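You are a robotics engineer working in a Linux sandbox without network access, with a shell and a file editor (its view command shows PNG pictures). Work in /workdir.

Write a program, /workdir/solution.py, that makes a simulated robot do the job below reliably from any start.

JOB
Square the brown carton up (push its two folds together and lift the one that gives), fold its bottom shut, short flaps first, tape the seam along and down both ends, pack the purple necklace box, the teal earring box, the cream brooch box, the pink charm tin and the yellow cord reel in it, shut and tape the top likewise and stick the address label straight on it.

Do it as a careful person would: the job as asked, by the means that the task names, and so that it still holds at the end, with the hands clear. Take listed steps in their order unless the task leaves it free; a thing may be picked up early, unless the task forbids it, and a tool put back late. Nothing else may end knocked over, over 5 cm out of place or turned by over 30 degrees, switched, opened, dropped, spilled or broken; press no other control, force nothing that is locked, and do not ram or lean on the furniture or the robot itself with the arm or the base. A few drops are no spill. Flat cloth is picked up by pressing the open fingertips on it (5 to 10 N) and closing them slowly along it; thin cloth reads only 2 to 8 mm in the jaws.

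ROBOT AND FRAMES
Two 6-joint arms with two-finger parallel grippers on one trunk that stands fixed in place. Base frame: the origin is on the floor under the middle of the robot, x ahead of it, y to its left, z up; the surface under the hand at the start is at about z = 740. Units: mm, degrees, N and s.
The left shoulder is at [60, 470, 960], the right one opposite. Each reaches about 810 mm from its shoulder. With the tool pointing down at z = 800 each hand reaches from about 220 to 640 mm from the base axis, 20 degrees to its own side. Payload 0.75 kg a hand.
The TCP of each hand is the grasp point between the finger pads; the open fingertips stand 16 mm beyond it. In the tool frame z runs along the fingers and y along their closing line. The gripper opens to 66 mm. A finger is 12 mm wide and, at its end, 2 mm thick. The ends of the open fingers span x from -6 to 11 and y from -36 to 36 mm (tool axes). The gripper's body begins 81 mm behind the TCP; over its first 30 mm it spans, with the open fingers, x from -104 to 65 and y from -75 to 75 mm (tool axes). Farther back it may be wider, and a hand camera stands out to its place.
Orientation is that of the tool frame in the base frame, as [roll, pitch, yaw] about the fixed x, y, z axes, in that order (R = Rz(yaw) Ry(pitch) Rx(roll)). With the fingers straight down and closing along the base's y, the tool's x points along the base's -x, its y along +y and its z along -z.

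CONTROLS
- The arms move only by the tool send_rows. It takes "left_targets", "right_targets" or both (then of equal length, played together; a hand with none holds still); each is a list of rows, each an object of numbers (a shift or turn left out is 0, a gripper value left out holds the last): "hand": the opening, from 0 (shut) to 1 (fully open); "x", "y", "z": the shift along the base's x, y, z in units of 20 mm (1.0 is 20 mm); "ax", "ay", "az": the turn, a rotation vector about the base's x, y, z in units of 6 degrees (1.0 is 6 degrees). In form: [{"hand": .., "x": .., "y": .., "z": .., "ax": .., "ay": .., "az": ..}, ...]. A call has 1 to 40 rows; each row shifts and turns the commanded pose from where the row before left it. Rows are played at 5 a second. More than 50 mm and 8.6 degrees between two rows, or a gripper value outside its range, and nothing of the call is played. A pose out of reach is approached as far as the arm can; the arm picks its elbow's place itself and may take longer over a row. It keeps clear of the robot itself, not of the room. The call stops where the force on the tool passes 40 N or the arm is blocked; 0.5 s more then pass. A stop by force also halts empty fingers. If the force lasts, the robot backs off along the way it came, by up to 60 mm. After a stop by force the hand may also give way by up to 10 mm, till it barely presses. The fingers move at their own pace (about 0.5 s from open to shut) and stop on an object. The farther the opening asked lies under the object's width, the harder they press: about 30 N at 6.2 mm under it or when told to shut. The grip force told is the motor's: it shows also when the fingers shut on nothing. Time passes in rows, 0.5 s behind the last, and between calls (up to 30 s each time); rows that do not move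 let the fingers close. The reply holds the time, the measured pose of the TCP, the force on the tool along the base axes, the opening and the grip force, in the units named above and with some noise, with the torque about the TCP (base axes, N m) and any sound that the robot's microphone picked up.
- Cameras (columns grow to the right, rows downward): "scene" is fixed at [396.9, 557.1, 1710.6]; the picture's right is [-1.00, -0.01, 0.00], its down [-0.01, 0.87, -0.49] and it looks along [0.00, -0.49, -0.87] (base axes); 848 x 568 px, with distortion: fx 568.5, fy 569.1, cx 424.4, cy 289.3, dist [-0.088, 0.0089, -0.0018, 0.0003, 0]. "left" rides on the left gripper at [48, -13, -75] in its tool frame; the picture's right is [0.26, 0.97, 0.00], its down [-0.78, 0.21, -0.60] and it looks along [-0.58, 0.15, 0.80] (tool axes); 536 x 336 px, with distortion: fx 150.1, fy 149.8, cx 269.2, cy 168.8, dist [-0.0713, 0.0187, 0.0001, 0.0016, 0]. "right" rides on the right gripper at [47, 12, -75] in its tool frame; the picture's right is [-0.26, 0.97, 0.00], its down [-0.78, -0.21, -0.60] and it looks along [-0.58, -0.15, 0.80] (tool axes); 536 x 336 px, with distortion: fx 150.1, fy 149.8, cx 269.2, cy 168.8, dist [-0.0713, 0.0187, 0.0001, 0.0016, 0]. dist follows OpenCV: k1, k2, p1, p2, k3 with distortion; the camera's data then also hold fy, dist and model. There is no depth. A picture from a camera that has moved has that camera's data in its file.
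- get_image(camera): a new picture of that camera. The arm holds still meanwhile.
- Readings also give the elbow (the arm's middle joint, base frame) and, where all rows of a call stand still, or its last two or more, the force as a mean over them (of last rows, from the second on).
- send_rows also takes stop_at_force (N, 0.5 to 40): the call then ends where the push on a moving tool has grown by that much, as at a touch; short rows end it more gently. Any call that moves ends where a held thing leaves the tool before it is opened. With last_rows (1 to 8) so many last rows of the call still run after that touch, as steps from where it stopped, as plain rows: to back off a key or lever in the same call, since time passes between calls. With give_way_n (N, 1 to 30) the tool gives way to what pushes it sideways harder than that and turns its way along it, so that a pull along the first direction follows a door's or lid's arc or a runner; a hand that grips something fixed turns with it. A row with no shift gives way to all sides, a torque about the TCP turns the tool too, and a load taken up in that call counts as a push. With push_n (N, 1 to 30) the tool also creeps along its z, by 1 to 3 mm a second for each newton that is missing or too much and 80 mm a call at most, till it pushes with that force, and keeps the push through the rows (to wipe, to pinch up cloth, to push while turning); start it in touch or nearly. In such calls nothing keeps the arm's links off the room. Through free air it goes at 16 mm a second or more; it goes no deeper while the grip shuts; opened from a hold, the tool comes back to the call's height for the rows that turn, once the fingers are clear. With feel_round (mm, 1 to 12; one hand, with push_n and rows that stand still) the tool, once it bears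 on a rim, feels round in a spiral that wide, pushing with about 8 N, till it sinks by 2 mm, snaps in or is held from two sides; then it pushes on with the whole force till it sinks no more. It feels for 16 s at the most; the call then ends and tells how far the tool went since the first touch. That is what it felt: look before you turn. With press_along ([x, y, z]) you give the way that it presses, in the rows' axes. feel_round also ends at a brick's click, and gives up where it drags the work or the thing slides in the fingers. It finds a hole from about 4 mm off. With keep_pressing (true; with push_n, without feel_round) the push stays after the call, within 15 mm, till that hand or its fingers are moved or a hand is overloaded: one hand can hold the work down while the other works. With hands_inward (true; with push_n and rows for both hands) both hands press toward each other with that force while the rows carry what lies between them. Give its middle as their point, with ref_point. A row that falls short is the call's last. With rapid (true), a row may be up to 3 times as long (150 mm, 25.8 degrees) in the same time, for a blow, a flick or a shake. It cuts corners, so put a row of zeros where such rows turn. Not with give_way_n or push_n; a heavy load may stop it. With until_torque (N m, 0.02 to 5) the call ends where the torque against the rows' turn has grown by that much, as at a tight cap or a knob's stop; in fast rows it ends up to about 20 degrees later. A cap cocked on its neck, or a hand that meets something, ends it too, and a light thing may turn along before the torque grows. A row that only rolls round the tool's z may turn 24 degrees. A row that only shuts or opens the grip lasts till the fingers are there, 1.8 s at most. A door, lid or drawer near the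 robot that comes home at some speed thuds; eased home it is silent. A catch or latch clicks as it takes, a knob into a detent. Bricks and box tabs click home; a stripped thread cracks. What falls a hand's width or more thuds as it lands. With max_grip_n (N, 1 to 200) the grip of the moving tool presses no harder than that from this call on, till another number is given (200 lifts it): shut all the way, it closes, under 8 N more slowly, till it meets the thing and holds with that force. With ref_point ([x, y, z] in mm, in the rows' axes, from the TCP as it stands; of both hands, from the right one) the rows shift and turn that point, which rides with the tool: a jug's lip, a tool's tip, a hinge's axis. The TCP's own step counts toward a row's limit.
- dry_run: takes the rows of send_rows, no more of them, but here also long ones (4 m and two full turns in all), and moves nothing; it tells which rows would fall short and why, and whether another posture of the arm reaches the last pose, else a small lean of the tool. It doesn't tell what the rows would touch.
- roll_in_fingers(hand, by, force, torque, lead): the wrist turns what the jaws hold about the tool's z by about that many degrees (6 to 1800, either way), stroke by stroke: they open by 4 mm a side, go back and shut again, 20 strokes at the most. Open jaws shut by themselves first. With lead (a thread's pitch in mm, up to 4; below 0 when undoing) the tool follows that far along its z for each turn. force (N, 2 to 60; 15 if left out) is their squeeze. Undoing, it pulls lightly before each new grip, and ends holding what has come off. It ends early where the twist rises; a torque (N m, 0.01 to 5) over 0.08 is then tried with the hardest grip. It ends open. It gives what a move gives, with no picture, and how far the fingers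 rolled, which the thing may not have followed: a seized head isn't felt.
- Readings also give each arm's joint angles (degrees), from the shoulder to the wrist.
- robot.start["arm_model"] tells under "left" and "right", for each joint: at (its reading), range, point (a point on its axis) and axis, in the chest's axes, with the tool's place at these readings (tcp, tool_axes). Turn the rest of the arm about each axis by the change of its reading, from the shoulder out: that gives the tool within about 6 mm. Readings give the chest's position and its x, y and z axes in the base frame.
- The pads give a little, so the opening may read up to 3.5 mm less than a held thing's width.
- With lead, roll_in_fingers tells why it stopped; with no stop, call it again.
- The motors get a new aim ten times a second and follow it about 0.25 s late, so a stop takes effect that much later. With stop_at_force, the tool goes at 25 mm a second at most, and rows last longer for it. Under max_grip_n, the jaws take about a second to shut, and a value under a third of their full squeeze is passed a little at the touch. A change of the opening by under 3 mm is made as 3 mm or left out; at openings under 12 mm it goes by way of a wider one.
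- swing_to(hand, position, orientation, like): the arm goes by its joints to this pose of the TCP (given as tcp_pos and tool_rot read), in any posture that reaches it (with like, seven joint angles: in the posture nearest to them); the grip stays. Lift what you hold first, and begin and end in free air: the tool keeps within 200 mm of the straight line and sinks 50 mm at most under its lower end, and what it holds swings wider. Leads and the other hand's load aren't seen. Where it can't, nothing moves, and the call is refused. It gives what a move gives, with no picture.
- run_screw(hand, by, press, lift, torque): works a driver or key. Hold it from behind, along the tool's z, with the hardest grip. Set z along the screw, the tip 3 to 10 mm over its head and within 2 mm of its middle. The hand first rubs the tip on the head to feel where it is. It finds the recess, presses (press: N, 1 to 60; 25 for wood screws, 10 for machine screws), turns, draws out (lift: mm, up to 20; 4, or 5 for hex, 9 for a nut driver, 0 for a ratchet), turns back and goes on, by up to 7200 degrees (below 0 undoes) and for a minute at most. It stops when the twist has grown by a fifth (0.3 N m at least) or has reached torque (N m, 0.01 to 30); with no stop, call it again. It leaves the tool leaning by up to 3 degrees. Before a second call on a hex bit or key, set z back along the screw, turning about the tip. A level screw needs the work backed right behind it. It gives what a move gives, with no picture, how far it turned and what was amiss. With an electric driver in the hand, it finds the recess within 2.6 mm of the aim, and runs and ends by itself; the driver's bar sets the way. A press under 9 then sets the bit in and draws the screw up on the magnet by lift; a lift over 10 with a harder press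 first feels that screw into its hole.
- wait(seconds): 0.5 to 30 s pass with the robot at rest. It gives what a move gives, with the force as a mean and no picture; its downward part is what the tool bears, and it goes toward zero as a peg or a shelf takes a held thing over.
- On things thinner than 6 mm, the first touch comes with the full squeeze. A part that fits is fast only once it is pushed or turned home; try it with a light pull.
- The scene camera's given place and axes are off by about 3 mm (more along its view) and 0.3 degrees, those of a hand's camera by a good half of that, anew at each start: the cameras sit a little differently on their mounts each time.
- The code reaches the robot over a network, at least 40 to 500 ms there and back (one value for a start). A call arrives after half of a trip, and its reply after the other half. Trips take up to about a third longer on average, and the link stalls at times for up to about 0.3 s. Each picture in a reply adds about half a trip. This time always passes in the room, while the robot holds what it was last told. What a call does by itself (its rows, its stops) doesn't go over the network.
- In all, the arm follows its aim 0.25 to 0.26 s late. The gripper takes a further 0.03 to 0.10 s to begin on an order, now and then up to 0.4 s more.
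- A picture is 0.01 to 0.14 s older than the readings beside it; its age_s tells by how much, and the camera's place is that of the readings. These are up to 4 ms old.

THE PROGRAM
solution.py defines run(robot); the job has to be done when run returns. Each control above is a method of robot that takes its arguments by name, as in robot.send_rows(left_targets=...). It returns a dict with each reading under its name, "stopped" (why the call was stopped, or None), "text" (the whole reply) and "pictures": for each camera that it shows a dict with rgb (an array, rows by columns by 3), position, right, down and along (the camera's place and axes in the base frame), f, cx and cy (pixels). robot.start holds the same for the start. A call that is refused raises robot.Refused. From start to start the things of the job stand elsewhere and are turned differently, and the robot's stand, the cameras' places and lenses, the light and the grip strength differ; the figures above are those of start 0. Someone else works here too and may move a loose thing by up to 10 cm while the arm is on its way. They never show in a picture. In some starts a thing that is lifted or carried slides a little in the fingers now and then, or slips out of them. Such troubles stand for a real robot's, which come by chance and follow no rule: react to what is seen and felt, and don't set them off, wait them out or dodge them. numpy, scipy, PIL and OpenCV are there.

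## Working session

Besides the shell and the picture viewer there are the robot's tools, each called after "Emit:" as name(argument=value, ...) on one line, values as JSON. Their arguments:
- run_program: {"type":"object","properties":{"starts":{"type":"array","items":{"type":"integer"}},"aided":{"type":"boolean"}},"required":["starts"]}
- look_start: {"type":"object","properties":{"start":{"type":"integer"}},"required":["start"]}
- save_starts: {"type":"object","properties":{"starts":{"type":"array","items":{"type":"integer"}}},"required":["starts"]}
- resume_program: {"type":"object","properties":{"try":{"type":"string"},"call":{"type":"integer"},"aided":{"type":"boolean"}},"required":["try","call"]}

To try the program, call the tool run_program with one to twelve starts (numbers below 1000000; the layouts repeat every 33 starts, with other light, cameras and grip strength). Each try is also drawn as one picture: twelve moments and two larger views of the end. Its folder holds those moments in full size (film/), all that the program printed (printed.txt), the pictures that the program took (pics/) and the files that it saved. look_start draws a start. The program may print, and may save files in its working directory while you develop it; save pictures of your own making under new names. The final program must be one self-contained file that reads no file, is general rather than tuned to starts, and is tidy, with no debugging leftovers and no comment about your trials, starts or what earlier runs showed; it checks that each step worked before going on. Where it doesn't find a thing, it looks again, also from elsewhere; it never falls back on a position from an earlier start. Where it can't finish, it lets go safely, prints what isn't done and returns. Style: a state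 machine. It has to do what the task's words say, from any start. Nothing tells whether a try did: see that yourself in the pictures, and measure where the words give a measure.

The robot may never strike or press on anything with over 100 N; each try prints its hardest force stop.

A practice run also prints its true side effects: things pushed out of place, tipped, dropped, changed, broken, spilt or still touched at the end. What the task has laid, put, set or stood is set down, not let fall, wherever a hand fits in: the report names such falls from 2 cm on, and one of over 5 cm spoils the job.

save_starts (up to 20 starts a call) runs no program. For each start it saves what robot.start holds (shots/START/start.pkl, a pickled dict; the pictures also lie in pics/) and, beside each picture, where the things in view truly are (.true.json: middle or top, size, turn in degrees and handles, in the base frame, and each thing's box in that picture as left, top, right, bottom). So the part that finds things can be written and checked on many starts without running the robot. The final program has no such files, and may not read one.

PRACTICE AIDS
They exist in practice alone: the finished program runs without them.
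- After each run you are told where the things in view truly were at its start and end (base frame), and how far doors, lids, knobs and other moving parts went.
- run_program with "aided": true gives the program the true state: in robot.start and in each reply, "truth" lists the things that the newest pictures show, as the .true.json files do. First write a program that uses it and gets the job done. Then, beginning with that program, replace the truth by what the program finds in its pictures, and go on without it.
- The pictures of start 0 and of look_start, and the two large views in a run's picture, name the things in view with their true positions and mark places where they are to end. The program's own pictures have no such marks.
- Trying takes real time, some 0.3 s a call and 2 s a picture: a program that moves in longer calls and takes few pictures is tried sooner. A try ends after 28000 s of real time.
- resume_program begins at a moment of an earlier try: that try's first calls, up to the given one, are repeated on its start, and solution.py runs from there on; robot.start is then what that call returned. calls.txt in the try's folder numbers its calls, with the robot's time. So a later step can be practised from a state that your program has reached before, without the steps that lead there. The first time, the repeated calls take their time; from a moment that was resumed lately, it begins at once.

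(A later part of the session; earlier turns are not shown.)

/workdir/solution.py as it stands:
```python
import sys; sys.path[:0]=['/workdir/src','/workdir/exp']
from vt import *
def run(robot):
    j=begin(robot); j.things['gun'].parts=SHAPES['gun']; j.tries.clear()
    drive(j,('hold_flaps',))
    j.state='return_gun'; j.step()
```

Emit:
resume_program(try="104_start18", call=247, aided=true)

```text
start 18: the program ran to its end; ended at 568 s after 78 calls; force stops 1, the hardest at 40 N; side effects: none; picture: runs/106_start18/film.png
truly, at the start (base frame, mm): brown carton middle [372.0, 98.0, 742.0], turned -93.0 degrees; purple necklace box middle [447.0, 338.0, 765.0], turned 89.0 degrees; brown carton inside top [328.0, 101.0, 818.0], turned -93.0 degrees; teal earring box middle [548.0, 293.0, 767.0], turned 89.0 degrees; cream brooch box middle [545.0, 387.0, 766.0], turned 89.0 degrees; pink charm tin middle [648.0, 296.0, 768.0], turned 92.0 degrees; yellow cord reel middle [645.0, 390.0, 769.0], turned 92.0 degrees; address label middle [328.0, -414.0, 815.0], turned -80.0 degrees; brown carton back wall middle [364.0, -52.0, 751.0], turned to 178.0 degrees (shut 90.0, open 0.0); brown carton back bottom flap middle [275.0, -47.0, 751.0], turned to 0.0 degrees (shut 90.0, open 0.0); brown carton back top flap middle [452.0, -57.0, 751.0], turned to 0.0 degrees (shut 90.0, open 0.0); grey project board middle [552.0, 341.0, 745.0], turned 92.0 degrees; brown carton front bottom flap middle [284.0, 103.0, 742.0], turned to 0.0 degrees (shut 90.0, open 0.0); brown carton left wall middle [374.0, 133.0, 748.0], turned to 2.0 degrees (shut 90.0, open 0.0); brown carton front top flap middle [461.0, 93.0, 742.0], turned to 0.0 degrees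 (shut 90.0, open 0.0); brown carton left bottom flap middle [290.0, 138.0, 748.0], turned to 0.0 degrees (shut 90.0, open 0.0)
truly, at the end (base frame, mm): brown carton middle [318.0, -114.0, 866.0], turned -35.0 degrees; purple necklace box middle [447.0, 338.0, 765.0], turned 89.0 degrees; brown carton inside top [361.0, -51.0, 911.0], turned -35.0 degrees; teal earring box middle [548.0, 293.0, 767.0], turned 89.0 degrees; cream brooch box middle [545.0, 387.0, 766.0], turned 89.0 degrees; pink charm tin middle [648.0, 296.0, 768.0], turned 92.0 degrees; yellow cord reel middle [645.0, 390.0, 769.0], turned 92.0 degrees; address label middle [328.0, -414.0, 815.0], turned -80.0 degrees; red tape gun middle [417.0, -251.0, 769.0], turned 0.0 degrees; brown carton right wall middle [456.0, -116.0, 866.0], turned to 87.4 degrees (shut 90.0, open 0.0); brown carton right bottom flap middle [426.0, -93.0, 909.0], turned to 96.3 degrees (shut 90.0, open 0.0); label feeder middle [353.0, -410.0, 777.0], turned -80.0 degrees; brown carton front bottom flap middle [334.0, -90.0, 942.0], turned to 49.9 degrees (shut 90.0, open 0.0); brown carton front top flap middle [318.0, -113.0, 778.0], turned to 1.0 degrees (shut 90.0, open 0.0); brown carton right top flap middle [456.0, -116.0, 782.0], turned to 0.1 degrees (shut 90.0, open 0.0); brown carton back bottom flap middle [394.0, -15.0, 942.0], turned to 49.7 degrees (shut 90.0, open 0.0)
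truly, parts that move: brown carton back wall turns from 90 (shut) to 0 (open) degrees: 178 at the start, 45 to 178 on the way, 92.6 at the end; brown carton back bottom flap turns from 90 (shut) to 0 (open) degrees: 0 at the start, 0 to 90.5 on the way, 49.7 at the end; brown carton back top flap turns from 90 (shut) to 0 (open) degrees: 0 at the start, -0.4 to 5.1 on the way, 1.1 at the end; brown carton front bottom flap turns from 90 (shut) to 0 (open) degrees: 0 at the start, -1.7 to 90.4 on the way, 49.9 at the end; brown carton left wall turns from 90 (shut) to 0 (open) degrees: 2 at the start, 2 to 135 on the way, 87.4 at the end; brown carton front top flap turns from 90 (shut) to 0 (open) degrees: 0 at the start, 0 to 6.6 on the way, 1 at the end; brown carton left bottom flap turns from 90 (shut) to 0 (open) degrees: 0 at the start, -1.2 to 159.2 on the way, 95.1 at the end; brown carton left top flap turns from 90 (shut) to 0 (open) degrees: 0 at the start, 0 to 0 on the way, 0 at the end
    [252] gun ERR -2,0,0 moved 33 0.090
    [256] chose 3 -6.6
[257] t=476 shift_gun
    [261] chose 0 14.2
    [273] gun 21.9 5.0
    [279] astray 14.0 0.1
    [285] c=367,-54,867 yaw=145 th=87 fl=49,95,49,92 off=0/0 0.31 
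[286] t=518 fetch_gun
    [291] chose 1 10.9
    [304] gun 21.9 4.2
[310] t=551 hold_flaps
    [325] astray 8.5 0.7
```

```bash
cd /workdir; cp src/stub.txt solution.py
```

```text
(no output)
```

Emit:
run_program(starts=[1,11,13,24,25,26,27,28,29,30,31,32], aided=true)

```text
start 1: the program ran to its end; ended at 1640 s after 797 calls; force stops 0; side effects: none; picture: runs/107_start1/film.png
truly, at the start (base frame, mm): brown carton middle [412.0, 28.0, 742.0], turned -78.0 degrees; purple necklace box middle [630.0, 438.0, 765.0], turned -27.0 degrees; brown carton inside top [368.0, 19.0, 818.0], turned -78.0 degrees; teal earring box middle [545.0, 366.0, 767.0], turned -27.0 degrees; cream brooch box middle [630.0, 327.0, 766.0], turned -27.0 degrees; pink charm tin middle [504.0, 275.0, 768.0], turned -24.0 degrees; yellow cord reel middle [589.0, 236.0, 769.0], turned -24.0 degrees; address label middle [353.0, -465.0, 815.0], turned -112.0 degrees; brown carton back bottom flap middle [355.0, -136.0, 751.0], turned to 0.0 degrees (shut 90.0, open 0.0); brown carton front bottom flap middle [325.0, 10.0, 742.0], turned to 0.0 degrees (shut 90.0, open 0.0); brown carton left bottom flap middle [321.0, 46.0, 748.0], turned to 0.0 degrees (shut 90.0, open 0.0); brown carton back wall middle [442.0, -118.0, 751.0], turned to 178.0 degrees (shut 90.0, open 0.0); brown carton left wall middle [405.0, 63.0, 748.0], turned to 2.0 degrees (shut 90.0, open 0.0); brown carton back top flap middle [529.0, -101.0, 751.0], turned to 0.0 degrees (shut 90.0, open 0.0); brown carton front top flap middle [499.0, 46.0, 742.0], turned to 0.0 degrees (shut 90.0, open 0.0); brown carton left top flap middle [488.0, 80.0, 748.0], turned to 0.0 degrees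 (shut 90.0, open 0.0)
truly, at the end (base frame, mm): brown carton middle [322.0, -118.0, 792.0], turned 144.0 degrees; address label middle [385.0, -38.0, 845.0], turned 56.0 degrees; brown carton front top flap middle [345.0, -87.0, 843.0], turned to 90.2 degrees (shut 90.0, open 0.0); brown carton left top flap middle [423.0, -99.0, 836.0], turned to 94.5 degrees (shut 90.0, open 0.0); brown carton back top flap middle [385.0, -21.0, 843.0], turned to 90.4 degrees (shut 90.0, open 0.0); brown carton right top flap middle [306.0, -9.0, 837.0], turned to 93.3 degrees (shut 90.0, open 0.0); brown carton left wall middle [455.0, -120.0, 792.0], turned to 87.5 degrees (shut 90.0, open 0.0); brown carton right wall middle [274.0, 12.0, 792.0], turned to 87.5 degrees (shut 90.0, open 0.0); brown carton back wall middle [407.0, 10.0, 792.0], turned to 92.5 degrees (shut 90.0, open 0.0); label feeder middle [377.0, -475.0, 777.0], turned -112.0 degrees; red tape gun middle [508.0, -308.0, 769.0], turned -1.0 degrees
truly, parts that move: brown carton back bottom flap turns from 90 (shut) to 0 (open) degrees: 0 at the start, -0.3 to 90.5 on the way, 90.1 at the end; brown carton front bottom flap turns from 90 (shut) to 0 (open) degrees: 0 at the start, -1.4 to 90.4 on the way, 90 at the end; brown carton left bottom flap turns from 90 (shut) to 0 (open) degrees: 0 at the start, -0.1 to 159.3 on the way, 89.7 at the end; brown carton back wall turns from 90 (shut) to 0 (open) degrees: 178 at the start, 45 to 178 on the way, 92.5 at the end; brown carton left wall turns from 90 (shut) to 0 (open) degrees: 2 at the start, 2 to 135 on the way, 87.5 at the end; brown carton back top flap turns from 90 (shut) to 0 (open) degrees: 0 at the start, -114.9 to 90.4 on the way, 90.4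 at the end; brown carton front top flap turns from 90 (shut) to 0 (open) degrees: 0 at the start, -114.6 to 90.4 on the way, 90.2 at the end; brown carton left top flap turns from 90 (shut) to 0 (open) degrees: 0 at the start, 0 to 158.4 on the way, 94.5 at the end
None [-1, 1] 5 True

start 11: the program ran to its end; ended at 1556 s after 809 calls; force stops 0; side effects: none; picture: runs/107_start11/film.png
truly, at the start (base frame, mm): brown carton middle [421.0, 55.0, 742.0], turned -86.0 degrees; purple necklace box middle [616.0, 483.0, 765.0], turned -15.0 degrees; brown carton inside top [377.0, 52.0, 818.0], turned -86.0 degrees; teal earring box middle [549.0, 395.0, 767.0], turned -15.0 degrees; cream brooch box middle [640.0, 375.0, 766.0], turned -15.0 degrees; pink charm tin middle [528.0, 297.0, 768.0], turned -12.0 degrees; yellow cord reel middle [620.0, 277.0, 769.0], turned -12.0 degrees; address label middle [454.0, -429.0, 815.0], turned -89.0 degrees; brown carton back bottom flap middle [342.0, -101.0, 751.0], turned to 0.1 degrees (shut 90.0, open 0.0); brown carton front bottom flap middle [332.0, 49.0, 742.0], turned to 0.1 degrees (shut 90.0, open 0.0); brown carton left bottom flap middle [334.0, 84.0, 748.0], turned to 0.1 degrees (shut 90.0, open 0.0); brown carton back wall middle [431.0, -95.0, 751.0], turned to 178.0 degrees (shut 90.0, open 0.0); brown carton left wall middle [419.0, 90.0, 748.0], turned to 2.0 degrees (shut 90.0, open 0.0); brown carton back top flap middle [520.0, -89.0, 751.0], turned to 0.1 degrees (shut 90.0, open 0.0); brown carton front top flap middle [510.0, 61.0, 742.0], turned to 0.1 degrees (shut 90.0, open 0.0); brown carton left top flap middle [503.0, 96.0, 748.0], turned to 0.1 degrees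 (shut 90.0, open 0.0)
truly, at the end (base frame, mm): brown carton middle [324.0, -113.0, 792.0], turned 143.0 degrees; address label middle [389.0, -33.0, 845.0], turned 53.0 degrees; brown carton front top flap middle [347.0, -83.0, 843.0], turned to 90.2 degrees (shut 90.0, open 0.0); brown carton left top flap middle [426.0, -95.0, 836.0], turned to 94.5 degrees (shut 90.0, open 0.0); brown carton back top flap middle [388.0, -17.0, 843.0], turned to 90.4 degrees (shut 90.0, open 0.0); brown carton right top flap middle [309.0, -5.0, 835.0], turned to 95.5 degrees (shut 90.0, open 0.0); brown carton right wall middle [278.0, 17.0, 792.0], turned to 87.5 degrees (shut 90.0, open 0.0); brown carton back wall middle [411.0, 14.0, 792.0], turned to 92.5 degrees (shut 90.0, open 0.0); label feeder middle [479.0, -428.0, 777.0], turned -89.0 degrees; red tape gun middle [552.0, -271.0, 769.0], turned -4.0 degrees
truly, parts that move: brown carton back bottom flap turns from 90 (shut) to 0 (open) degrees: 0.1 at the start, -0.1 to 90.5 on the way, 90.2 at the end; brown carton front bottom flap turns from 90 (shut) to 0 (open) degrees: 0.1 at the start, -0.7 to 90.4 on the way, 90 at the end; brown carton left bottom flap turns from 90 (shut) to 0 (open) degrees: 0.1 at the start, -0.7 to 157.6 on the way, 89.7 at the end; brown carton back wall turns from 90 (shut) to 0 (open) degrees: 178 at the start, 45 to 178 on the way, 92.5 at the end; brown carton left wall turns from 90 (shut) to 0 (open) degrees: 2 at the start, 2 to 135 on the way, 87.5 at the end; brown carton back top flap turns from 90 (shut) to 0 (open) degrees: 0.1 at the start, -114.5 to 90.5 on the way, 90.4 at the end; brown carton front top flap turns from 90 (shut) to 0 (open) degrees: 0.1 at the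 start, -115.8 to 90.4 on the way, 90.2 at the end; brown carton left top flap turns from 90 (shut) to 0 (open) degrees: 0.1 at the start, -0.1 to 158.6 on the way, 94.5 at the end
None [-1, 1] 5 True

start 13: the program ran to its end; ended at 1212 s after 602 calls; force stops 0; side effects: order necklace on the floor; order necklace was dropped, not set down; purple necklace box was let fall 73 cm into its place; picture: runs/107_start13/film.png
truly, at the start (base frame, mm): brown carton middle [424.0, 11.0, 742.0], turned -93.0 degrees; purple necklace box middle [709.0, 307.0, 765.0], turned -75.0 degrees; brown carton inside top [380.0, 13.0, 818.0], turned -93.0 degrees; teal earring box middle [599.0, 322.0, 767.0], turned -75.0 degrees; cream brooch box middle [628.0, 233.0, 766.0], turned -75.0 degrees; pink charm tin middle [504.0, 292.0, 768.0], turned -72.0 degrees; yellow cord reel middle [533.0, 202.0, 769.0], turned -72.0 degrees; address label middle [393.0, -562.0, 815.0], turned -56.0 degrees; brown carton back bottom flap middle [328.0, -135.0, 751.0], turned to 0.0 degrees (shut 90.0, open 0.0); brown carton front bottom flap middle [336.0, 15.0, 742.0], turned to 0.0 degrees (shut 90.0, open 0.0); brown carton back wall middle [417.0, -139.0, 751.0], turned to 178.0 degrees (shut 90.0, open 0.0); brown carton left bottom flap middle [341.0, 50.0, 748.0], turned to 0.0 degrees (shut 90.0, open 0.0); brown carton left wall middle [426.0, 46.0, 748.0], turned to 2.0 degrees (shut 90.0, open 0.0); brown carton back top flap middle [505.0, -144.0, 751.0], turned to 0.0 degrees (shut 90.0, open 0.0); brown carton front top flap middle [513.0, 6.0, 742.0], turned to 0.0 degrees (shut 90.0, open 0.0); brown carton left top flap middle [511.0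, 41.0, 748.0], turned to 0.0 degrees (shut 90.0, open 0.0)
truly, at the end (base frame, mm): brown carton middle [311.0, -37.0, 792.0], turned 145.0 degrees; purple necklace box middle [640.0, 533.0, 14.0], turned 141.0 degrees; brown carton inside top [354.0, 26.0, 748.0], turned 145.0 degrees; teal earring box middle [600.0, 322.0, 767.0], turned -75.0 degrees; cream brooch box middle [628.0, 233.0, 766.0], turned -75.0 degrees; pink charm tin middle [504.0, 292.0, 768.0], turned -72.0 degrees; yellow cord reel middle [533.0, 202.0, 769.0], turned -72.0 degrees; address label middle [393.0, -562.0, 815.0], turned -56.0 degrees; brown carton right top flap middle [260.0, 91.0, 877.0], turned to 0.7 degrees (shut 90.0, open 0.0); brown carton back top flap middle [413.0, 122.0, 857.0], turned to -68.7 degrees (shut 90.0, open 0.0); brown carton front top flap middle [290.0, -66.0, 857.0], turned to -69.2 degrees (shut 90.0, open 0.0); brown carton left top flap middle [444.0, -36.0, 877.0], turned to 0.0 degrees (shut 90.0, open 0.0); brown carton right wall middle [260.0, 92.0, 792.0], turned to 87.5 degrees (shut 90.0, open 0.0); brown carton back wall middle [393.0, 93.0, 792.0], turned to 92.5 degrees (shut 90.0, open 0.0); red tape gun middle [440.0, -344.0, 769.0], turned 8.0 degrees; brown carton right bottom flap middle [292.0, 71.0, 748.0], turned to 93.2 degrees (shut 90.0, open 0.0)
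truly, parts that move: brown carton back bottom flap turns from 90 (shut) to 0 (open) degrees: 0 at the start, -0.7 to 90.5 on the way, 90.4 at the end; brown carton front bottom flap turns from 90 (shut) to 0 (open) degrees: 0 at the start, -1.4 to 90.4 on the way, 90.2 at the end; brown carton back wall turns from 90 (shut) to 0 (open) degrees: 178 at the start, 45 to 178 on the way, 92.5 at the end; brown carton left bottom flap turns from 90 (shut) to 0 (open) degrees: 0 at the start, -1 to 159.5 on the way, 92.3 at the end; brown carton left wall turns from 90 (shut) to 0 (open) degrees: 2 at the start, 2 to 135 on the way, 87.5 at the end; brown carton back top flap turns from 90 (shut) to 0 (open) degrees: 0 at the start, -115.7 to 3 on the way, -68.7 at the end; brown carton front top flap turns from 90 (shut) to 0 (open) degrees: 0 at the start, -116.6 to 5.9 on the way, -69.2 at the end; brown carton left top flap turns from 90 (shut) to 0 (open) degrees: 0 at the start, 0 to 0 on the way, 0 at the end
None [-1] 0 False

start 24: the program ran to its end; ended at 1572 s after 843 calls; force stops 0; side effects: none; picture: runs/107_start24/film.png
truly, at the start (base frame, mm): brown carton middle [407.0, -24.0, 742.0], turned -58.0 degrees; purple necklace box middle [536.0, 259.0, 765.0], turned -120.0 degrees; brown carton inside top [370.0, -48.0, 818.0], turned -58.0 degrees; teal earring box middle [469.0, 347.0, 767.0], turned -120.0 degrees; cream brooch box middle [426.0, 263.0, 766.0], turned -120.0 degrees; pink charm tin middle [380.0, 392.0, 768.0], turned -117.0 degrees; yellow cord reel middle [337.0, 309.0, 769.0], turned -117.0 degrees; address label middle [421.0, -523.0, 815.0], turned -120.0 degrees; brown carton front bottom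 flap middle [332.0, -71.0, 742.0], turned to 0.0 degrees (shut 90.0, open 0.0); brown carton left bottom flap middle [317.0, -40.0, 748.0], turned to 0.0 degrees (shut 90.0, open 0.0); brown carton back bottom flap middle [412.0, -198.0, 751.0], turned to 0.0 degrees (shut 90.0, open 0.0); brown carton left wall middle [389.0, 6.0, 748.0], turned to 2.0 degrees (shut 90.0, open 0.0); brown carton back wall middle [487.0, -151.0, 751.0], turned to 178.0 degrees (shut 90.0, open 0.0); grey project board middle [442.0, 306.0, 745.0], turned -117.0 degrees; brown carton left top flap middle [461.0, 51.0, 748.0], turned to 0.0 degrees (shut 90.0, open 0.0); brown carton front top flap middle [483.0, 23.0, 742.0], turned to 0.0 degrees (shut 90.0, open 0.0)
truly, at the end (base frame, mm): brown carton middle [324.0, -113.0, 792.0], turned 144.0 degrees; address label middle [386.0, -32.0, 845.0], turned 55.0 degrees; brown carton front top flap middle [346.0, -82.0, 843.0], turned to 90.3 degrees (shut 90.0, open 0.0); brown carton left top flap middle [425.0, -94.0, 836.0], turned to 94.4 degrees (shut 90.0, open 0.0); brown carton back top flap middle [386.0, -16.0, 843.0], turned to 90.4 degrees (shut 90.0, open 0.0); brown carton right top flap middle [307.0, -4.0, 836.0], turned to 95.0 degrees (shut 90.0, open 0.0); grey project board middle [442.0, 306.0, 745.0], turned -117.0 degrees; brown carton right wall middle [276.0, 17.0, 792.0], turned to 87.5 degrees (shut 90.0, open 0.0); brown carton back wall middle [409.0, 15.0, 792.0], turned to 92.5 degrees (shut 90.0, open 0.0); red tape gun middle [486.0, -364.0, 769.0], turned 0.0 degrees
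truly, parts that move: brown carton front bottom flap turns from 90 (shut) to 0 (open) degrees: 0 at the start, -1.5 to 90.5 on the way, 90 at the end; brown carton left bottom flap turns from 90 (shut) to 0 (open) degrees: 0 at the start, -0.5 to 160 on the way, 89.7 at the end; brown carton back bottom flap turns from 90 (shut) to 0 (open) degrees: 0 at the start, -1.5 to 90.5 on the way, 90.2 at the end; brown carton left wall turns from 90 (shut) to 0 (open) degrees: 2 at the start, 2 to 135 on the way, 87.5 at the end; brown carton back wall turns from 90 (shut) to 0 (open) degrees: 178 at the start, 45 to 178 on the way, 92.5 at the end; brown carton left top flap turns from 90 (shut) to 0 (open) degrees: 0 at the start, 0 to 158.1 on the way, 94.4 at the end; brown carton front top flap turns from 90 (shut) to 0 (open) degrees: 0 at the start, -116.1 to 90.4 on the way, 90.3 at the end; brown carton back top flap turns from 90 (shut) to 0 (open) degrees: 0 at the start, -115.3 to 90.5 on the way, 90.4 at the end
None [-1, 1] 5 True

start 25: the program ran to its end; ended at 1729 s after 843 calls; force stops 0; side effects: none; picture: runs/107_start25/film.png
truly, at the start (base frame, mm): brown carton middle [447.0, 36.0, 742.0], turned -93.0 degrees; purple necklace box middle [475.0, 350.0, 765.0], turned 100.0 degrees; brown carton inside top [403.0, 38.0, 818.0], turned -93.0 degrees; teal earring box middle [583.0, 326.0, 767.0], turned 100.0 degrees; cream brooch box middle [561.0, 418.0, 766.0], turned 101.0 degrees; pink charm tin middle [680.0, 349.0, 768.0], turned 103.0 degrees; yellow cord reel middle [659.0, 441.0, 769.0], turned 103.0 degrees; address label middle [364.0, -470.0, 815.0], turned -109.0 degrees; brown carton back bottom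 flap middle [351.0, -110.0, 751.0], turned to 0.0 degrees (shut 90.0, open 0.0); brown carton front bottom flap middle [359.0, 40.0, 742.0], turned to 0.0 degrees (shut 90.0, open 0.0); brown carton left bottom flap middle [364.0, 75.0, 748.0], turned to 0.0 degrees (shut 90.0, open 0.0); brown carton back wall middle [440.0, -114.0, 751.0], turned to 178.0 degrees (shut 90.0, open 0.0); brown carton left wall middle [449.0, 71.0, 748.0], turned to 2.0 degrees (shut 90.0, open 0.0); brown carton back top flap middle [529.0, -118.0, 751.0], turned to 0.0 degrees (shut 90.0, open 0.0); brown carton front top flap middle [536.0, 31.0, 742.0], turned to 0.0 degrees (shut 90.0, open 0.0); brown carton left top flap middle [534.0, 67.0, 748.0], turned to 0.0 degrees (shut 90.0, open 0.0)
truly, at the end (base frame, mm): brown carton middle [325.0, -114.0, 792.0], turned 145.0 degrees; address label middle [384.0, -33.0, 845.0], turned 55.0 degrees; brown carton front top flap middle [347.0, -83.0, 843.0], turned to 90.3 degrees (shut 90.0, open 0.0); brown carton left top flap middle [426.0, -93.0, 836.0], turned to 94.8 degrees (shut 90.0, open 0.0); brown carton back top flap middle [386.0, -16.0, 843.0], turned to 90.4 degrees (shut 90.0, open 0.0); brown carton right top flap middle [307.0, -6.0, 836.0], turned to 94.0 degrees (shut 90.0, open 0.0); brown carton left wall middle [458.0, -114.0, 792.0], turned to 87.5 degrees (shut 90.0, open 0.0); brown carton right wall middle [275.0, 15.0, 792.0], turned to 87.5 degrees (shut 90.0, open 0.0); red tape gun middle [494.0, -306.0, 769.0], turned 0.0 degrees; brown carton back wall middle [408.0, 15.0, 792.0], turned to 92.5 degrees (shut 90.0, open 0.0); label feeder middle [388.0, -478.0, 777.0], turned -109.0 degrees
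truly, parts that move: brown carton back bottom flap turns from 90 (shut) to 0 (open) degrees: 0 at the start, -1.5 to 90.5 on the way, 90.3 at the end; brown carton front bottom flap turns from 90 (shut) to 0 (open) degrees: 0 at the start, -1.6 to 90.5 on the way, 90.2 at the end; brown carton left bottom flap turns from 90 (shut) to 0 (open) degrees: 0 at the start, -0.3 to 160.9 on the way, 89.7 at the end; brown carton back wall turns from 90 (shut) to 0 (open) degrees: 178 at the start, 45 to 178 on the way, 92.5 at the end; brown carton left wall turns from 90 (shut) to 0 (open) degrees: 2 at the start, 2 to 135 on the way, 87.5 at the end; brown carton back top flap turns from 90 (shut) to 0 (open) degrees: 0 at the start, -116.3 to 90.4 on the way, 90.4 at the end; brown carton front top flap turns from 90 (shut) to 0 (open) degrees: 0 at the start, -116.1 to 90.4 on the way, 90.3 at the end; brown carton left top flap turns from 90 (shut) to 0 (open) degrees: 0 at the start, 0 to 158.7 on the way, 94.8 at the end
None [-1, 1] 5 True

start 26: the program ran to its end; ended at 1447 s after 773 calls; force stops 0; side effects: none; picture: runs/107_start26/film.png
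truly, at the start (base frame, mm): purple necklace box middle [537.0, 235.0, 765.0], turned 164.0 degrees; brown carton inside top [396.0, 26.0, 818.0], turned -117.0 degrees; teal earring box middle [606.0, 322.0, 767.0], turned 164.0 degrees; cream brooch box middle [514.0, 342.0, 766.0], turned 165.0 degrees; pink charm tin middle [628.0, 419.0, 768.0], turned 167.0 degrees; yellow cord reel middle [536.0, 440.0, 769.0], turned 167.0 degrees; address label middle [410.0, -505.0, 815.0], turned -100.0 degrees; brown carton back bottom flap middle [288.0, -86.0, 751.0], turned to 0.0 degrees (shut 90.0, open 0.0); brown carton back wall middle [367.0, -127.0, 751.0], turned to 178.0 degrees (shut 90.0, open 0.0); brown carton front bottom flap middle [357.0, 47.0, 742.0], turned to 0.0 degrees (shut 90.0, open 0.0); brown carton back top flap middle [446.0, -168.0, 751.0], turned to 0.0 degrees (shut 90.0, open 0.0); brown carton left bottom flap middle [377.0, 76.0, 748.0], turned to 0.0 degrees (shut 90.0, open 0.0); brown carton left wall middle [452.0, 37.0, 748.0], turned to 2.0 degrees (shut 90.0, open 0.0); brown carton front top flap middle [515.0, -35.0, 742.0], turned to 0.0 degrees (shut 90.0, open 0.0); brown carton left top flap middle [527.0, -2.0, 748.0], turned to 0.0 degrees (shut 90.0, open 0.0); grey project board middle [560.0, 337.0, 745.0], turned 167.0 degrees
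truly, at the end (base frame, mm): brown carton middle [327.0, -123.0, 792.0], turned 144.0 degrees; address label middle [389.0, -41.0, 845.0], turned 55.0 degrees; brown carton front top flap middle [349.0, -92.0, 843.0], turned to 90.3 degrees (shut 90.0, open 0.0); brown carton left top flap middle [428.0, -103.0, 836.0], turned to 95.0 degrees (shut 90.0, open 0.0); brown carton back top flap middle [389.0, -26.0, 843.0], turned to 90.4 degrees (shut 90.0, open 0.0); brown carton right top flap middle [310.0, -15.0, 836.0], turned to 94.5 degrees (shut 90.0, open 0.0); brown carton right wall middle [278.0, 6.0, 792.0], turned to 87.5 degrees (shut 90.0, open 0.0); red tape gun middle [476.0, -303.0, 769.0], turned -3.0 degrees; brown carton back wall middle [411.0, 5.0, 792.0], turned to 92.5 degrees (shut 90.0, open 0.0); label feeder middle [436.0, -509.0, 777.0], turned -100.0 degrees; grey project board middle [560.0, 337.0, 745.0], turned 167.0 degrees
truly, parts that move: brown carton back bottom flap turns from 90 (shut) to 0 (open) degrees: 0 at the start, 0 to 90.6 on the way, 90.3 at the end; brown carton back wall turns from 90 (shut) to 0 (open) degrees: 178 at the start, 45 to 178 on the way, 92.5 at the end; brown carton front bottom flap turns from 90 (shut) to 0 (open) degrees: 0 at the start, -0.9 to 90.5 on the way, 90.1 at the end; brown carton back top flap turns from 90 (shut) to 0 (open) degrees: 0 at the start, -116.6 to 90.4 on the way, 90.4 at the end; brown carton left bottom flap turns from 90 (shut) to 0 (open) degrees: 0 at the start, -0.7 to 159.5 on the way, 89.7 at the end; brown carton left wall turns from 90 (shut) to 0 (open) degrees: 2 at the start, 2 to 135 on the way, 87.5 at the end; brown carton front top flap turns from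 90 (shut) to 0 (open) degrees: 0 at the start, -117.3 to 90.5 on the way, 90.3 at the end; brown carton left top flap turns from 90 (shut) to 0 (open) degrees: 0 at the start, 0 to 159.3 on the way, 95 at the end
None [-1, 1] 5 True

start 27: the program ran to its end; ended at 1758 s after 922 calls; force stops 0; side effects: none; picture: runs/107_start27/film.png
truly, at the start (base frame, mm): brown carton middle [437.0, -24.0, 742.0], turned -77.0 degrees; purple necklace box middle [358.0, 336.0, 765.0], turned 54.0 degrees; brown carton inside top [393.0, -34.0, 818.0], turned -77.0 degrees; teal earring box middle [415.0, 241.0, 767.0], turned 54.0 degrees; cream brooch box middle [467.0, 319.0, 766.0], turned 54.0 degrees; pink charm tin middle [499.0, 186.0, 768.0], turned 57.0 degrees; yellow cord reel middle [550.0, 264.0, 769.0], turned 57.0 degrees; address label middle [410.0, -547.0, 815.0], turned -84.0 degrees; brown carton left bottom flap middle [346.0, -9.0, 748.0], turned to 0.0 degrees (shut 90.0, open 0.0); brown carton front bottom flap middle [350.0, -44.0, 742.0], turned to 0.0 degrees (shut 90.0, open 0.0); brown carton back bottom flap middle [384.0, -190.0, 751.0], turned to 0.0 degrees (shut 90.0, open 0.0); grey project board middle [446.0, 278.0, 745.0], turned 57.0 degrees; brown carton left wall middle [429.0, 11.0, 748.0], turned to 2.0 degrees (shut 90.0, open 0.0); brown carton back wall middle [470.0, -170.0, 751.0], turned to 178.0 degrees (shut 90.0, open 0.0); brown carton left top flap middle [511.0, 30.0, 748.0], turned to 0.0 degrees (shut 90.0, open 0.0); brown carton front top flap middle [523.0, -4.0, 742.0], turned to 0.0 degrees (shut 90.0, open 0.0)
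truly, at the end (base frame, mm): brown carton middle [291.0, 25.0, 792.0], turned 158.0 degrees; address label middle [311.0, 71.0, 845.0], turned 68.0 degrees; brown carton back top flap middle [328.0, 134.0, 843.0], turned to 90.4 degrees (shut 90.0, open 0.0); brown carton right top flap middle [249.0, 126.0, 836.0], turned to 95.3 degrees (shut 90.0, open 0.0); brown carton front top flap middle [305.0, 60.0, 843.0], turned to 90.4 degrees (shut 90.0, open 0.0); brown carton back wall middle [342.0, 170.0, 792.0], turned to 92.6 degrees (shut 90.0, open 0.0); brown carton left top flap middle [385.0, 69.0, 837.0], turned to 93.1 degrees (shut 90.0, open 0.0); brown carton right wall middle [213.0, 139.0, 792.0], turned to 87.4 degrees (shut 90.0, open 0.0); brown carton left wall middle [421.0, 56.0, 792.0], turned to 87.4 degrees (shut 90.0, open 0.0); grey project board middle [446.0, 278.0, 745.0], turned 57.0 degrees; red tape gun middle [493.0, -357.0, 769.0], turned 0.0 degrees
truly, parts that move: brown carton left bottom flap turns from 90 (shut) to 0 (open) degrees: 0 at the start, -2.1 to 159.4 on the way, 89.7 at the end; brown carton front bottom flap turns from 90 (shut) to 0 (open) degrees: 0 at the start, -1.6 to 90.4 on the way, 90.2 at the end; brown carton back bottom flap turns from 90 (shut) to 0 (open) degrees: 0 at the start, -1 to 90.5 on the way, 90 at the end; brown carton left wall turns from 90 (shut) to 0 (open) degrees: 2 at the start, 2 to 135 on the way, 87.4 at the end; brown carton back wall turns from 90 (shut) to 0 (open) degrees: 178 at the start, 45 to 178 on the way, 92.6 at the end; brown carton left top flap turns from 90 (shut) to 0 (open) degrees: 0 at the start, 0 to 158.1 on the way, 93.1 at the end; brown carton front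 top flap turns from 90 (shut) to 0 (open) degrees: 0 at the start, -114.8 to 90.4 on the way, 90.4 at the end; brown carton back top flap turns from 90 (shut) to 0 (open) degrees: 0 at the start, -119 to 90.5 on the way, 90.4 at the end
None [-1, 1] 5 True

start 28: the program ran to its end; ended at 1542 s after 772 calls; force stops 0; side effects: none; picture: runs/107_start28/film.png
truly, at the start (base frame, mm): brown carton middle [480.0, 40.0, 742.0], turned -90.0 degrees; purple necklace box middle [503.0, 232.0, 765.0], turned -179.0 degrees; brown carton inside top [435.0, 40.0, 818.0], turned -90.0 degrees; teal earring box middle [544.0, 335.0, 767.0], turned -179.0 degrees; cream brooch box middle [450.0, 329.0, 766.0], turned -179.0 degrees; pink charm tin middle [537.0, 435.0, 768.0], turned -176.0 degrees; yellow cord reel middle [443.0, 428.0, 769.0], turned -176.0 degrees; address label middle [475.0, -485.0, 815.0], turned -66.0 degrees; brown carton left bottom flap middle [395.0, 75.0, 748.0], turned to 0.0 degrees (shut 90.0, open 0.0); grey project board middle [496.0, 337.0, 745.0], turned -176.0 degrees; brown carton left wall middle [480.0, 75.0, 748.0], turned to 2.0 degrees (shut 90.0, open 0.0); brown carton front bottom flap middle [391.0, 40.0, 742.0], turned to 0.0 degrees (shut 90.0, open 0.0); brown carton back bottom flap middle [391.0, -110.0, 751.0], turned to 0.0 degrees (shut 90.0, open 0.0); brown carton back wall middle [480.0, -110.0, 751.0], turned to 178.0 degrees (shut 90.0, open 0.0); brown carton left top flap middle [565.0, 75.0, 748.0], turned to 0.0 degrees (shut 90.0, open 0.0); brown carton front top flap middle [569.0, 40.0, 742.0], turned to 0.0 degrees (shut 90.0, open 0.0)
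truly, at the end (base frame, mm): brown carton middle [329.0, -107.0, 792.0], turned 143.0 degrees; address label middle [390.0, -35.0, 845.0], turned 52.0 degrees; brown carton front top flap middle [352.0, -76.0, 843.0], turned to 90.2 degrees (shut 90.0, open 0.0); brown carton left top flap middle [431.0, -89.0, 836.0], turned to 94.5 degrees (shut 90.0, open 0.0); brown carton right top flap middle [314.0, 2.0, 836.0], turned to 95.4 degrees (shut 90.0, open 0.0); brown carton back top flap middle [393.0, -11.0, 843.0], turned to 90.4 degrees (shut 90.0, open 0.0); brown carton left wall middle [462.0, -110.0, 792.0], turned to 87.5 degrees (shut 90.0, open 0.0); brown carton right wall middle [282.0, 23.0, 792.0], turned to 87.5 degrees (shut 90.0, open 0.0); brown carton back wall middle [415.0, 20.0, 792.0], turned to 92.5 degrees (shut 90.0, open 0.0); red tape gun middle [513.0, -281.0, 769.0], turned -7.0 degrees; grey project board middle [496.0, 337.0, 745.0], turned -176.0 degrees; label feeder middle [499.0, -475.0, 777.0], turned -66.0 degrees
truly, parts that move: brown carton left bottom flap turns from 90 (shut) to 0 (open) degrees: 0 at the start, -0.3 to 160.4 on the way, 89.7 at the end; brown carton left wall turns from 90 (shut) to 0 (open) degrees: 2 at the start, 2 to 135 on the way, 87.5 at the end; brown carton front bottom flap turns from 90 (shut) to 0 (open) degrees: 0 at the start, -1.2 to 90.3 on the way, 90 at the end; brown carton back bottom flap turns from 90 (shut) to 0 (open) degrees: 0 at the start, -0.6 to 90.6 on the way, 90.3 at the end; brown carton back wall turns from 90 (shut) to 0 (open) degrees: 178 at the start, 45 to 178 on the way, 92.5 at the end; brown carton left top flap turns from 90 (shut) to 0 (open) degrees: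 0 at the start, 0 to 158.4 on the way, 94.5 at the end; brown carton front top flap turns from 90 (shut) to 0 (open) degrees: 0 at the start, -116.1 to 90.4 on the way, 90.2 at the end; brown carton back top flap turns from 90 (shut) to 0 (open) degrees: 0 at the start, -115.9 to 90.5 on the way, 90.4 at the end
None [-1, 1] 5 True

start 29: the program ran to its end; ended at 1735 s after 807 calls; force stops 0; side effects: none; picture: runs/107_start29/film.png
truly, at the start (base frame, mm): brown carton middle [430.0, 40.0, 742.0], turned -90.0 degrees; purple necklace box middle [437.0, 268.0, 765.0], turned 133.0 degrees; brown carton inside top [385.0, 40.0, 818.0], turned -90.0 degrees; teal earring box middle [541.0, 307.0, 767.0], turned 133.0 degrees; cream brooch box middle [473.0, 372.0, 766.0], turned 133.0 degrees; pink charm tin middle [610.0, 379.0, 768.0], turned 136.0 degrees; yellow cord reel middle [543.0, 444.0, 769.0], turned 136.0 degrees; address label middle [414.0, -463.0, 815.0], turned -105.0 degrees; brown carton back bottom flap middle [341.0, -110.0, 751.0], turned to 0.0 degrees (shut 90.0, open 0.0); brown carton back wall middle [430.0, -110.0, 751.0], turned to 178.0 degrees (shut 90.0, open 0.0); brown carton front bottom flap middle [341.0, 40.0, 742.0], turned to 0.0 degrees (shut 90.0, open 0.0); brown carton left bottom flap middle [345.0, 75.0, 748.0], turned to 0.0 degrees (shut 90.0, open 0.0); brown carton back top flap middle [519.0, -110.0, 751.0], turned to 0.0 degrees (shut 90.0, open 0.0); grey project board middle [510.0, 344.0, 745.0], turned 136.0 degrees; brown carton left wall middle [430.0, 75.0, 748.0], turned to 2.0 degrees (shut 90.0, open 0.0); red tape gun middle [457.0, -287.0, 769.0], turned 2.0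 degrees
truly, at the end (base frame, mm): brown carton middle [334.0, -120.0, 792.0], turned 144.0 degrees; address label middle [398.0, -39.0, 845.0], turned 54.0 degrees; brown carton front top flap middle [357.0, -89.0, 843.0], turned to 90.2 degrees (shut 90.0, open 0.0); brown carton left top flap middle [436.0, -101.0, 836.0], turned to 94.9 degrees (shut 90.0, open 0.0); brown carton back top flap middle [397.0, -23.0, 843.0], turned to 90.4 degrees (shut 90.0, open 0.0); brown carton right top flap middle [318.0, -12.0, 836.0], turned to 94.9 degrees (shut 90.0, open 0.0); brown carton left wall middle [467.0, -122.0, 792.0], turned to 87.5 degrees (shut 90.0, open 0.0); red tape gun middle [463.0, -297.0, 769.0], turned 2.0 degrees; brown carton right wall middle [286.0, 9.0, 792.0], turned to 87.5 degrees (shut 90.0, open 0.0); brown carton back wall middle [419.0, 8.0, 792.0], turned to 92.5 degrees (shut 90.0, open 0.0); grey project board middle [510.0, 344.0, 745.0], turned 136.0 degrees; label feeder middle [440.0, -469.0, 777.0], turned -105.0 degrees
truly, parts that move: brown carton back bottom flap turns from 90 (shut) to 0 (open) degrees: 0 at the start, -0.9 to 90.5 on the way, 90.2 at the end; brown carton back wall turns from 90 (shut) to 0 (open) degrees: 178 at the start, 45 to 178 on the way, 92.5 at the end; brown carton front bottom flap turns from 90 (shut) to 0 (open) degrees: 0 at the start, -1.8 to 90.4 on the way, 90 at the end; brown carton left bottom flap turns from 90 (shut) to 0 (open) degrees: 0 at the start, -0.2 to 159.6 on the way, 89.7 at the end; brown carton back top flap turns from 90 (shut) to 0 (open) degrees: 0 at the start, -117.4 to 90.5 on the way, 90.4 at the end; brown carton left wall turns from 90 (shut) to 0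 (open) degrees: 2 at the start, 2 to 135 on the way, 87.5 at the end; brown carton left top flap turns from 90 (shut) to 0 (open) degrees: 0 at the start, 0 to 159.1 on the way, 94.9 at the end; brown carton front top flap turns from 90 (shut) to 0 (open) degrees: 0 at the start, -116.8 to 90.4 on the way, 90.2 at the end
None [-1, 1] 5 True

start 30: the program ran to its end; ended at 1671 s after 839 calls; force stops 0; side effects: none; picture: runs/107_start30/film.png
truly, at the start (base frame, mm): brown carton middle [440.0, 64.0, 742.0], turned -113.0 degrees; purple necklace box middle [476.0, 332.0, 765.0], turned 113.0 degrees; brown carton inside top [399.0, 81.0, 818.0], turned -113.0 degrees; teal earring box middle [587.0, 332.0, 767.0], turned 113.0 degrees; cream brooch box middle [546.0, 417.0, 766.0], turned 113.0 degrees; pink charm tin middle [677.0, 376.0, 768.0], turned 116.0 degrees; yellow cord reel middle [636.0, 461.0, 769.0], turned 116.0 degrees; address label middle [356.0, -415.0, 815.0], turned -117.0 degrees; brown carton back bottom flap middle [299.0, -39.0, 751.0], turned to 0.0 degrees (shut 90.0, open 0.0); brown carton right bottom flap middle [289.0, -73.0, 744.0], turned to -0.0 degrees (shut 90.0, open 0.0); brown carton back wall middle [380.0, -74.0, 751.0], turned to 178.0 degrees (shut 90.0, open 0.0); brown carton front bottom flap middle [358.0, 99.0, 742.0], turned to 0.0 degrees (shut 90.0, open 0.0); brown carton left bottom flap middle [376.0, 130.0, 748.0], turned to 0.0 degrees (shut 90.0, open 0.0); brown carton left wall middle [454.0, 96.0, 748.0], turned to 2.0 degrees (shut 90.0, open 0.0); brown carton back top flap middle [462.0, -109.0, 751.0], turned to 0.0 degrees (shut 90.0, open 0.0); brown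 carton front top flap middle [521.0, 29.0, 742.0], turned to 0.0 degrees (shut 90.0, open 0.0)
truly, at the end (base frame, mm): brown carton middle [325.0, -118.0, 792.0], turned 144.0 degrees; address label middle [387.0, -37.0, 845.0], turned 54.0 degrees; brown carton front top flap middle [348.0, -87.0, 843.0], turned to 90.3 degrees (shut 90.0, open 0.0); brown carton left top flap middle [427.0, -99.0, 836.0], turned to 94.4 degrees (shut 90.0, open 0.0); brown carton back top flap middle [388.0, -21.0, 843.0], turned to 90.4 degrees (shut 90.0, open 0.0); brown carton right top flap middle [309.0, -10.0, 836.0], turned to 95.0 degrees (shut 90.0, open 0.0); label feeder middle [379.0, -427.0, 777.0], turned -117.0 degrees; brown carton right wall middle [277.0, 11.0, 792.0], turned to 87.5 degrees (shut 90.0, open 0.0); brown carton back wall middle [410.0, 10.0, 792.0], turned to 92.5 degrees (shut 90.0, open 0.0); red tape gun middle [517.0, -259.0, 769.0], turned -4.0 degrees
truly, parts that move: brown carton back bottom flap turns from 90 (shut) to 0 (open) degrees: 0 at the start, -0.6 to 90.5 on the way, 90.3 at the end; brown carton right bottom flap turns from 90 (shut) to 0 (open) degrees: -0 at the start, -0.6 to 160.2 on the way, 89.7 at the end; brown carton back wall turns from 90 (shut) to 0 (open) degrees: 178 at the start, 45 to 178 on the way, 92.5 at the end; brown carton front bottom flap turns from 90 (shut) to 0 (open) degrees: 0 at the start, -0.8 to 90.4 on the way, 90 at the end; brown carton left bottom flap turns from 90 (shut) to 0 (open) degrees: 0 at the start, -0.6 to 159.8 on the way, 89.7 at the end; brown carton left wall turns from 90 (shut) to 0 (open) degrees: 2 at the start, 2 to 135 on the way, 87.5 at the end; brown carton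 back top flap turns from 90 (shut) to 0 (open) degrees: 0 at the start, -115.2 to 90.4 on the way, 90.4 at the end; brown carton front top flap turns from 90 (shut) to 0 (open) degrees: 0 at the start, -119.1 to 90.4 on the way, 90.3 at the end
None [-1, 1] 5 True

start 31: the program ran to its end; ended at 1892 s after 793 calls; force stops 0; side effects: none; picture: runs/107_start31/film.png
truly, at the start (base frame, mm): brown carton middle [420.0, 101.0, 742.0], turned -107.0 degrees; purple necklace box middle [527.0, 505.0, 765.0], turned 1.0 degrees; brown carton inside top [377.0, 114.0, 818.0], turned -107.0 degrees; teal earring box middle [486.0, 402.0, 767.0], turned 1.0 degrees; cream brooch box middle [580.0, 408.0, 766.0], turned 1.0 degrees; pink charm tin middle [493.0, 302.0, 768.0], turned 4.0 degrees; yellow cord reel middle [586.0, 309.0, 769.0], turned 4.0 degrees; address label middle [333.0, -454.0, 815.0], turned -79.0 degrees; brown carton back wall middle [377.0, -42.0, 751.0], turned to 178.0 degrees (shut 90.0, open 0.0); brown carton back bottom flap middle [292.0, -17.0, 751.0], turned to 0.0 degrees (shut 90.0, open 0.0); brown carton back top flap middle [462.0, -68.0, 751.0], turned to 0.0 degrees (shut 90.0, open 0.0); brown carton front bottom flap middle [335.0, 127.0, 742.0], turned to 0.0 degrees (shut 90.0, open 0.0); brown carton left wall middle [430.0, 135.0, 748.0], turned to 2.0 degrees (shut 90.0, open 0.0); brown carton left bottom flap middle [349.0, 159.0, 748.0], turned to 0.0 degrees (shut 90.0, open 0.0); grey project board middle [534.0, 400.0, 745.0], turned 4.0 degrees; brown carton front top flap middle [505.0, 76.0, 742.0], turned to 0.0 degrees (shut 90.0, open 0.0)
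truly, at the end (base frame, mm): brown carton middle [331.0, -114.0, 792.0], turned 145.0 degrees; address label middle [395.0, -34.0, 845.0], turned 54.0 degrees; brown carton front top flap middle [354.0, -83.0, 843.0], turned to 90.2 degrees (shut 90.0, open 0.0); brown carton left top flap middle [433.0, -94.0, 836.0], turned to 94.9 degrees (shut 90.0, open 0.0); brown carton back top flap middle [393.0, -16.0, 843.0], turned to 90.4 degrees (shut 90.0, open 0.0); brown carton right top flap middle [314.0, -6.0, 835.0], turned to 95.5 degrees (shut 90.0, open 0.0); brown carton left wall middle [465.0, -114.0, 792.0], turned to 87.5 degrees (shut 90.0, open 0.0); red tape gun middle [451.0, -265.0, 769.0], turned 5.0 degrees; brown carton right wall middle [282.0, 15.0, 792.0], turned to 87.5 degrees (shut 90.0, open 0.0); label feeder middle [359.0, -449.0, 777.0], turned -79.0 degrees; brown carton back wall middle [415.0, 15.0, 792.0], turned to 92.5 degrees (shut 90.0, open 0.0)
truly, parts that move: brown carton back wall turns from 90 (shut) to 0 (open) degrees: 178 at the start, 45 to 178 on the way, 92.5 at the end; brown carton back bottom flap turns from 90 (shut) to 0 (open) degrees: 0 at the start, -0.4 to 90.4 on the way, 90.3 at the end; brown carton back top flap turns from 90 (shut) to 0 (open) degrees: 0 at the start, -113.3 to 90.5 on the way, 90.4 at the end; brown carton front bottom flap turns from 90 (shut) to 0 (open) degrees: 0 at the start, -1.8 to 90.5 on the way, 90 at the end; brown carton left wall turns from 90 (shut) to 0 (open) degrees: 2 at the start, 2 to 135 on the way, 87.5 at the end; brown carton left bottom flap turns from 90 (shut) to 0 (open) degrees: 0 at the start, 0 to 160.5 on the way, 89.7 at the end; brown carton front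 top flap turns from 90 (shut) to 0 (open) degrees: 0 at the start, -116.7 to 90.4 on the way, 90.2 at the end; brown carton left top flap turns from 90 (shut) to 0 (open) degrees: 0 at the start, 0 to 158.8 on the way, 94.9 at the end
None [-1, 1] 5 True

start 32: the program ran to its end; ended at 494 s after 234 calls; force stops 8, the hardest at 40 N; side effects: none; picture: runs/107_start32/film.png
truly, at the start (base frame, mm): brown carton middle [380.0, 70.0, 742.0], turned -68.0 degrees; purple necklace box middle [459.0, 483.0, 765.0], turned 22.0 degrees; brown carton inside top [338.0, 53.0, 818.0], turned -68.0 degrees; teal earring box middle [458.0, 372.0, 767.0], turned 22.0 degrees; cream brooch box middle [543.0, 412.0, 766.0], turned 22.0 degrees; pink charm tin middle [501.0, 282.0, 768.0], turned 25.0 degrees; yellow cord reel middle [586.0, 322.0, 769.0], turned 25.0 degrees; address label middle [361.0, -402.0, 815.0], turned -92.0 degrees; grey project board middle [504.0, 388.0, 745.0], turned 25.0 degrees; brown carton front bottom flap middle [297.0, 36.0, 742.0], turned to 0.0 degrees (shut 90.0, open 0.0); brown carton left bottom flap middle [288.0, 70.0, 748.0], turned to 0.0 degrees (shut 90.0, open 0.0); brown carton back bottom flap middle [355.0, -102.0, 751.0], turned to 0.0 degrees (shut 90.0, open 0.0); brown carton left wall middle [366.0, 103.0, 748.0], turned to 2.0 degrees (shut 90.0, open 0.0); brown carton back wall middle [437.0, -68.0, 751.0], turned to 178.0 degrees (shut 90.0, open 0.0); brown carton left top flap middle [445.0, 135.0, 748.0], turned to 0.0 degrees (shut 90.0, open 0.0); brown carton front top flap middle [462.0, 104.0, 742.0], turned to 0.0 degrees (shut 90.0, open 0.0)
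truly, at the end (base frame, mm): purple necklace box middle [459.0, 483.0, 765.0], turned 22.0 degrees; brown carton inside top [338.0, 53.0, 818.0], turned -68.0 degrees; teal earring box middle [458.0, 372.0, 767.0], turned 22.0 degrees; cream brooch box middle [543.0, 412.0, 766.0], turned 22.0 degrees; pink charm tin middle [501.0, 282.0, 768.0], turned 25.0 degrees; yellow cord reel middle [586.0, 322.0, 769.0], turned 25.0 degrees; address label middle [361.0, -402.0, 815.0], turned -92.0 degrees; label feeder middle [387.0, -403.0, 777.0], turned -92.0 degrees; red tape gun middle [447.0, -245.0, 769.0], turned 4.0 degrees; brown carton back bottom flap middle [355.0, -102.0, 751.0], turned to 0.0 degrees (shut 90.0, open 0.0); brown carton left wall middle [366.0, 103.0, 748.0], turned to 2.0 degrees (shut 90.0, open 0.0); brown carton left top flap middle [445.0, 135.0, 748.0], turned to 0.0 degrees (shut 90.0, open 0.0); brown carton left bottom flap middle [288.0, 70.0, 748.0], turned to 0.0 degrees (shut 90.0, open 0.0); brown carton back wall middle [437.0, -68.0, 751.0], turned to 178.0 degrees (shut 90.0, open 0.0); brown carton front top flap middle [462.0, 104.0, 742.0], turned to 0.0 degrees (shut 90.0, open 0.0); brown carton front bottom flap middle [297.0, 36.0, 742.0], turned to 0.0 degrees (shut 90.0, open 0.0)
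truly, parts that move: brown carton front bottom flap turns from 90 (shut) to 0 (open) degrees: 0 at the start, 0 to 0 on the way, 0 at the end; brown carton left bottom flap turns from 90 (shut) to 0 (open) degrees: 0 at the start, 0 to 0 on the way, 0 at the end; brown carton back bottom flap turns from 90 (shut) to 0 (open) degrees: 0 at the start, 0 to 0 on the way, 0 at the end; brown carton left wall turns from 90 (shut) to 0 (open) degrees: 2 at the start, 2 to 2 on the way, 2 at the end; brown carton back wall turns from 90 (shut) to 0 (open) degrees: 178 at the start, 178 to 178 on the way, 178 at the end; brown carton left top flap turns from 90 (shut) to 0 (open) degrees: 0 at the start, 0 to 0 on the way, 0 at the end; brown carton front top flap turns from 90 (shut) to 0 (open) degrees: 0 at the start, 0 to 0 on the way, 0 at the end; brown carton back top flap turns from 90 (shut) to 0 (open) degrees: 0 at the start, 0 to 0 on the way, 0 at the end
None [] 0 False
```

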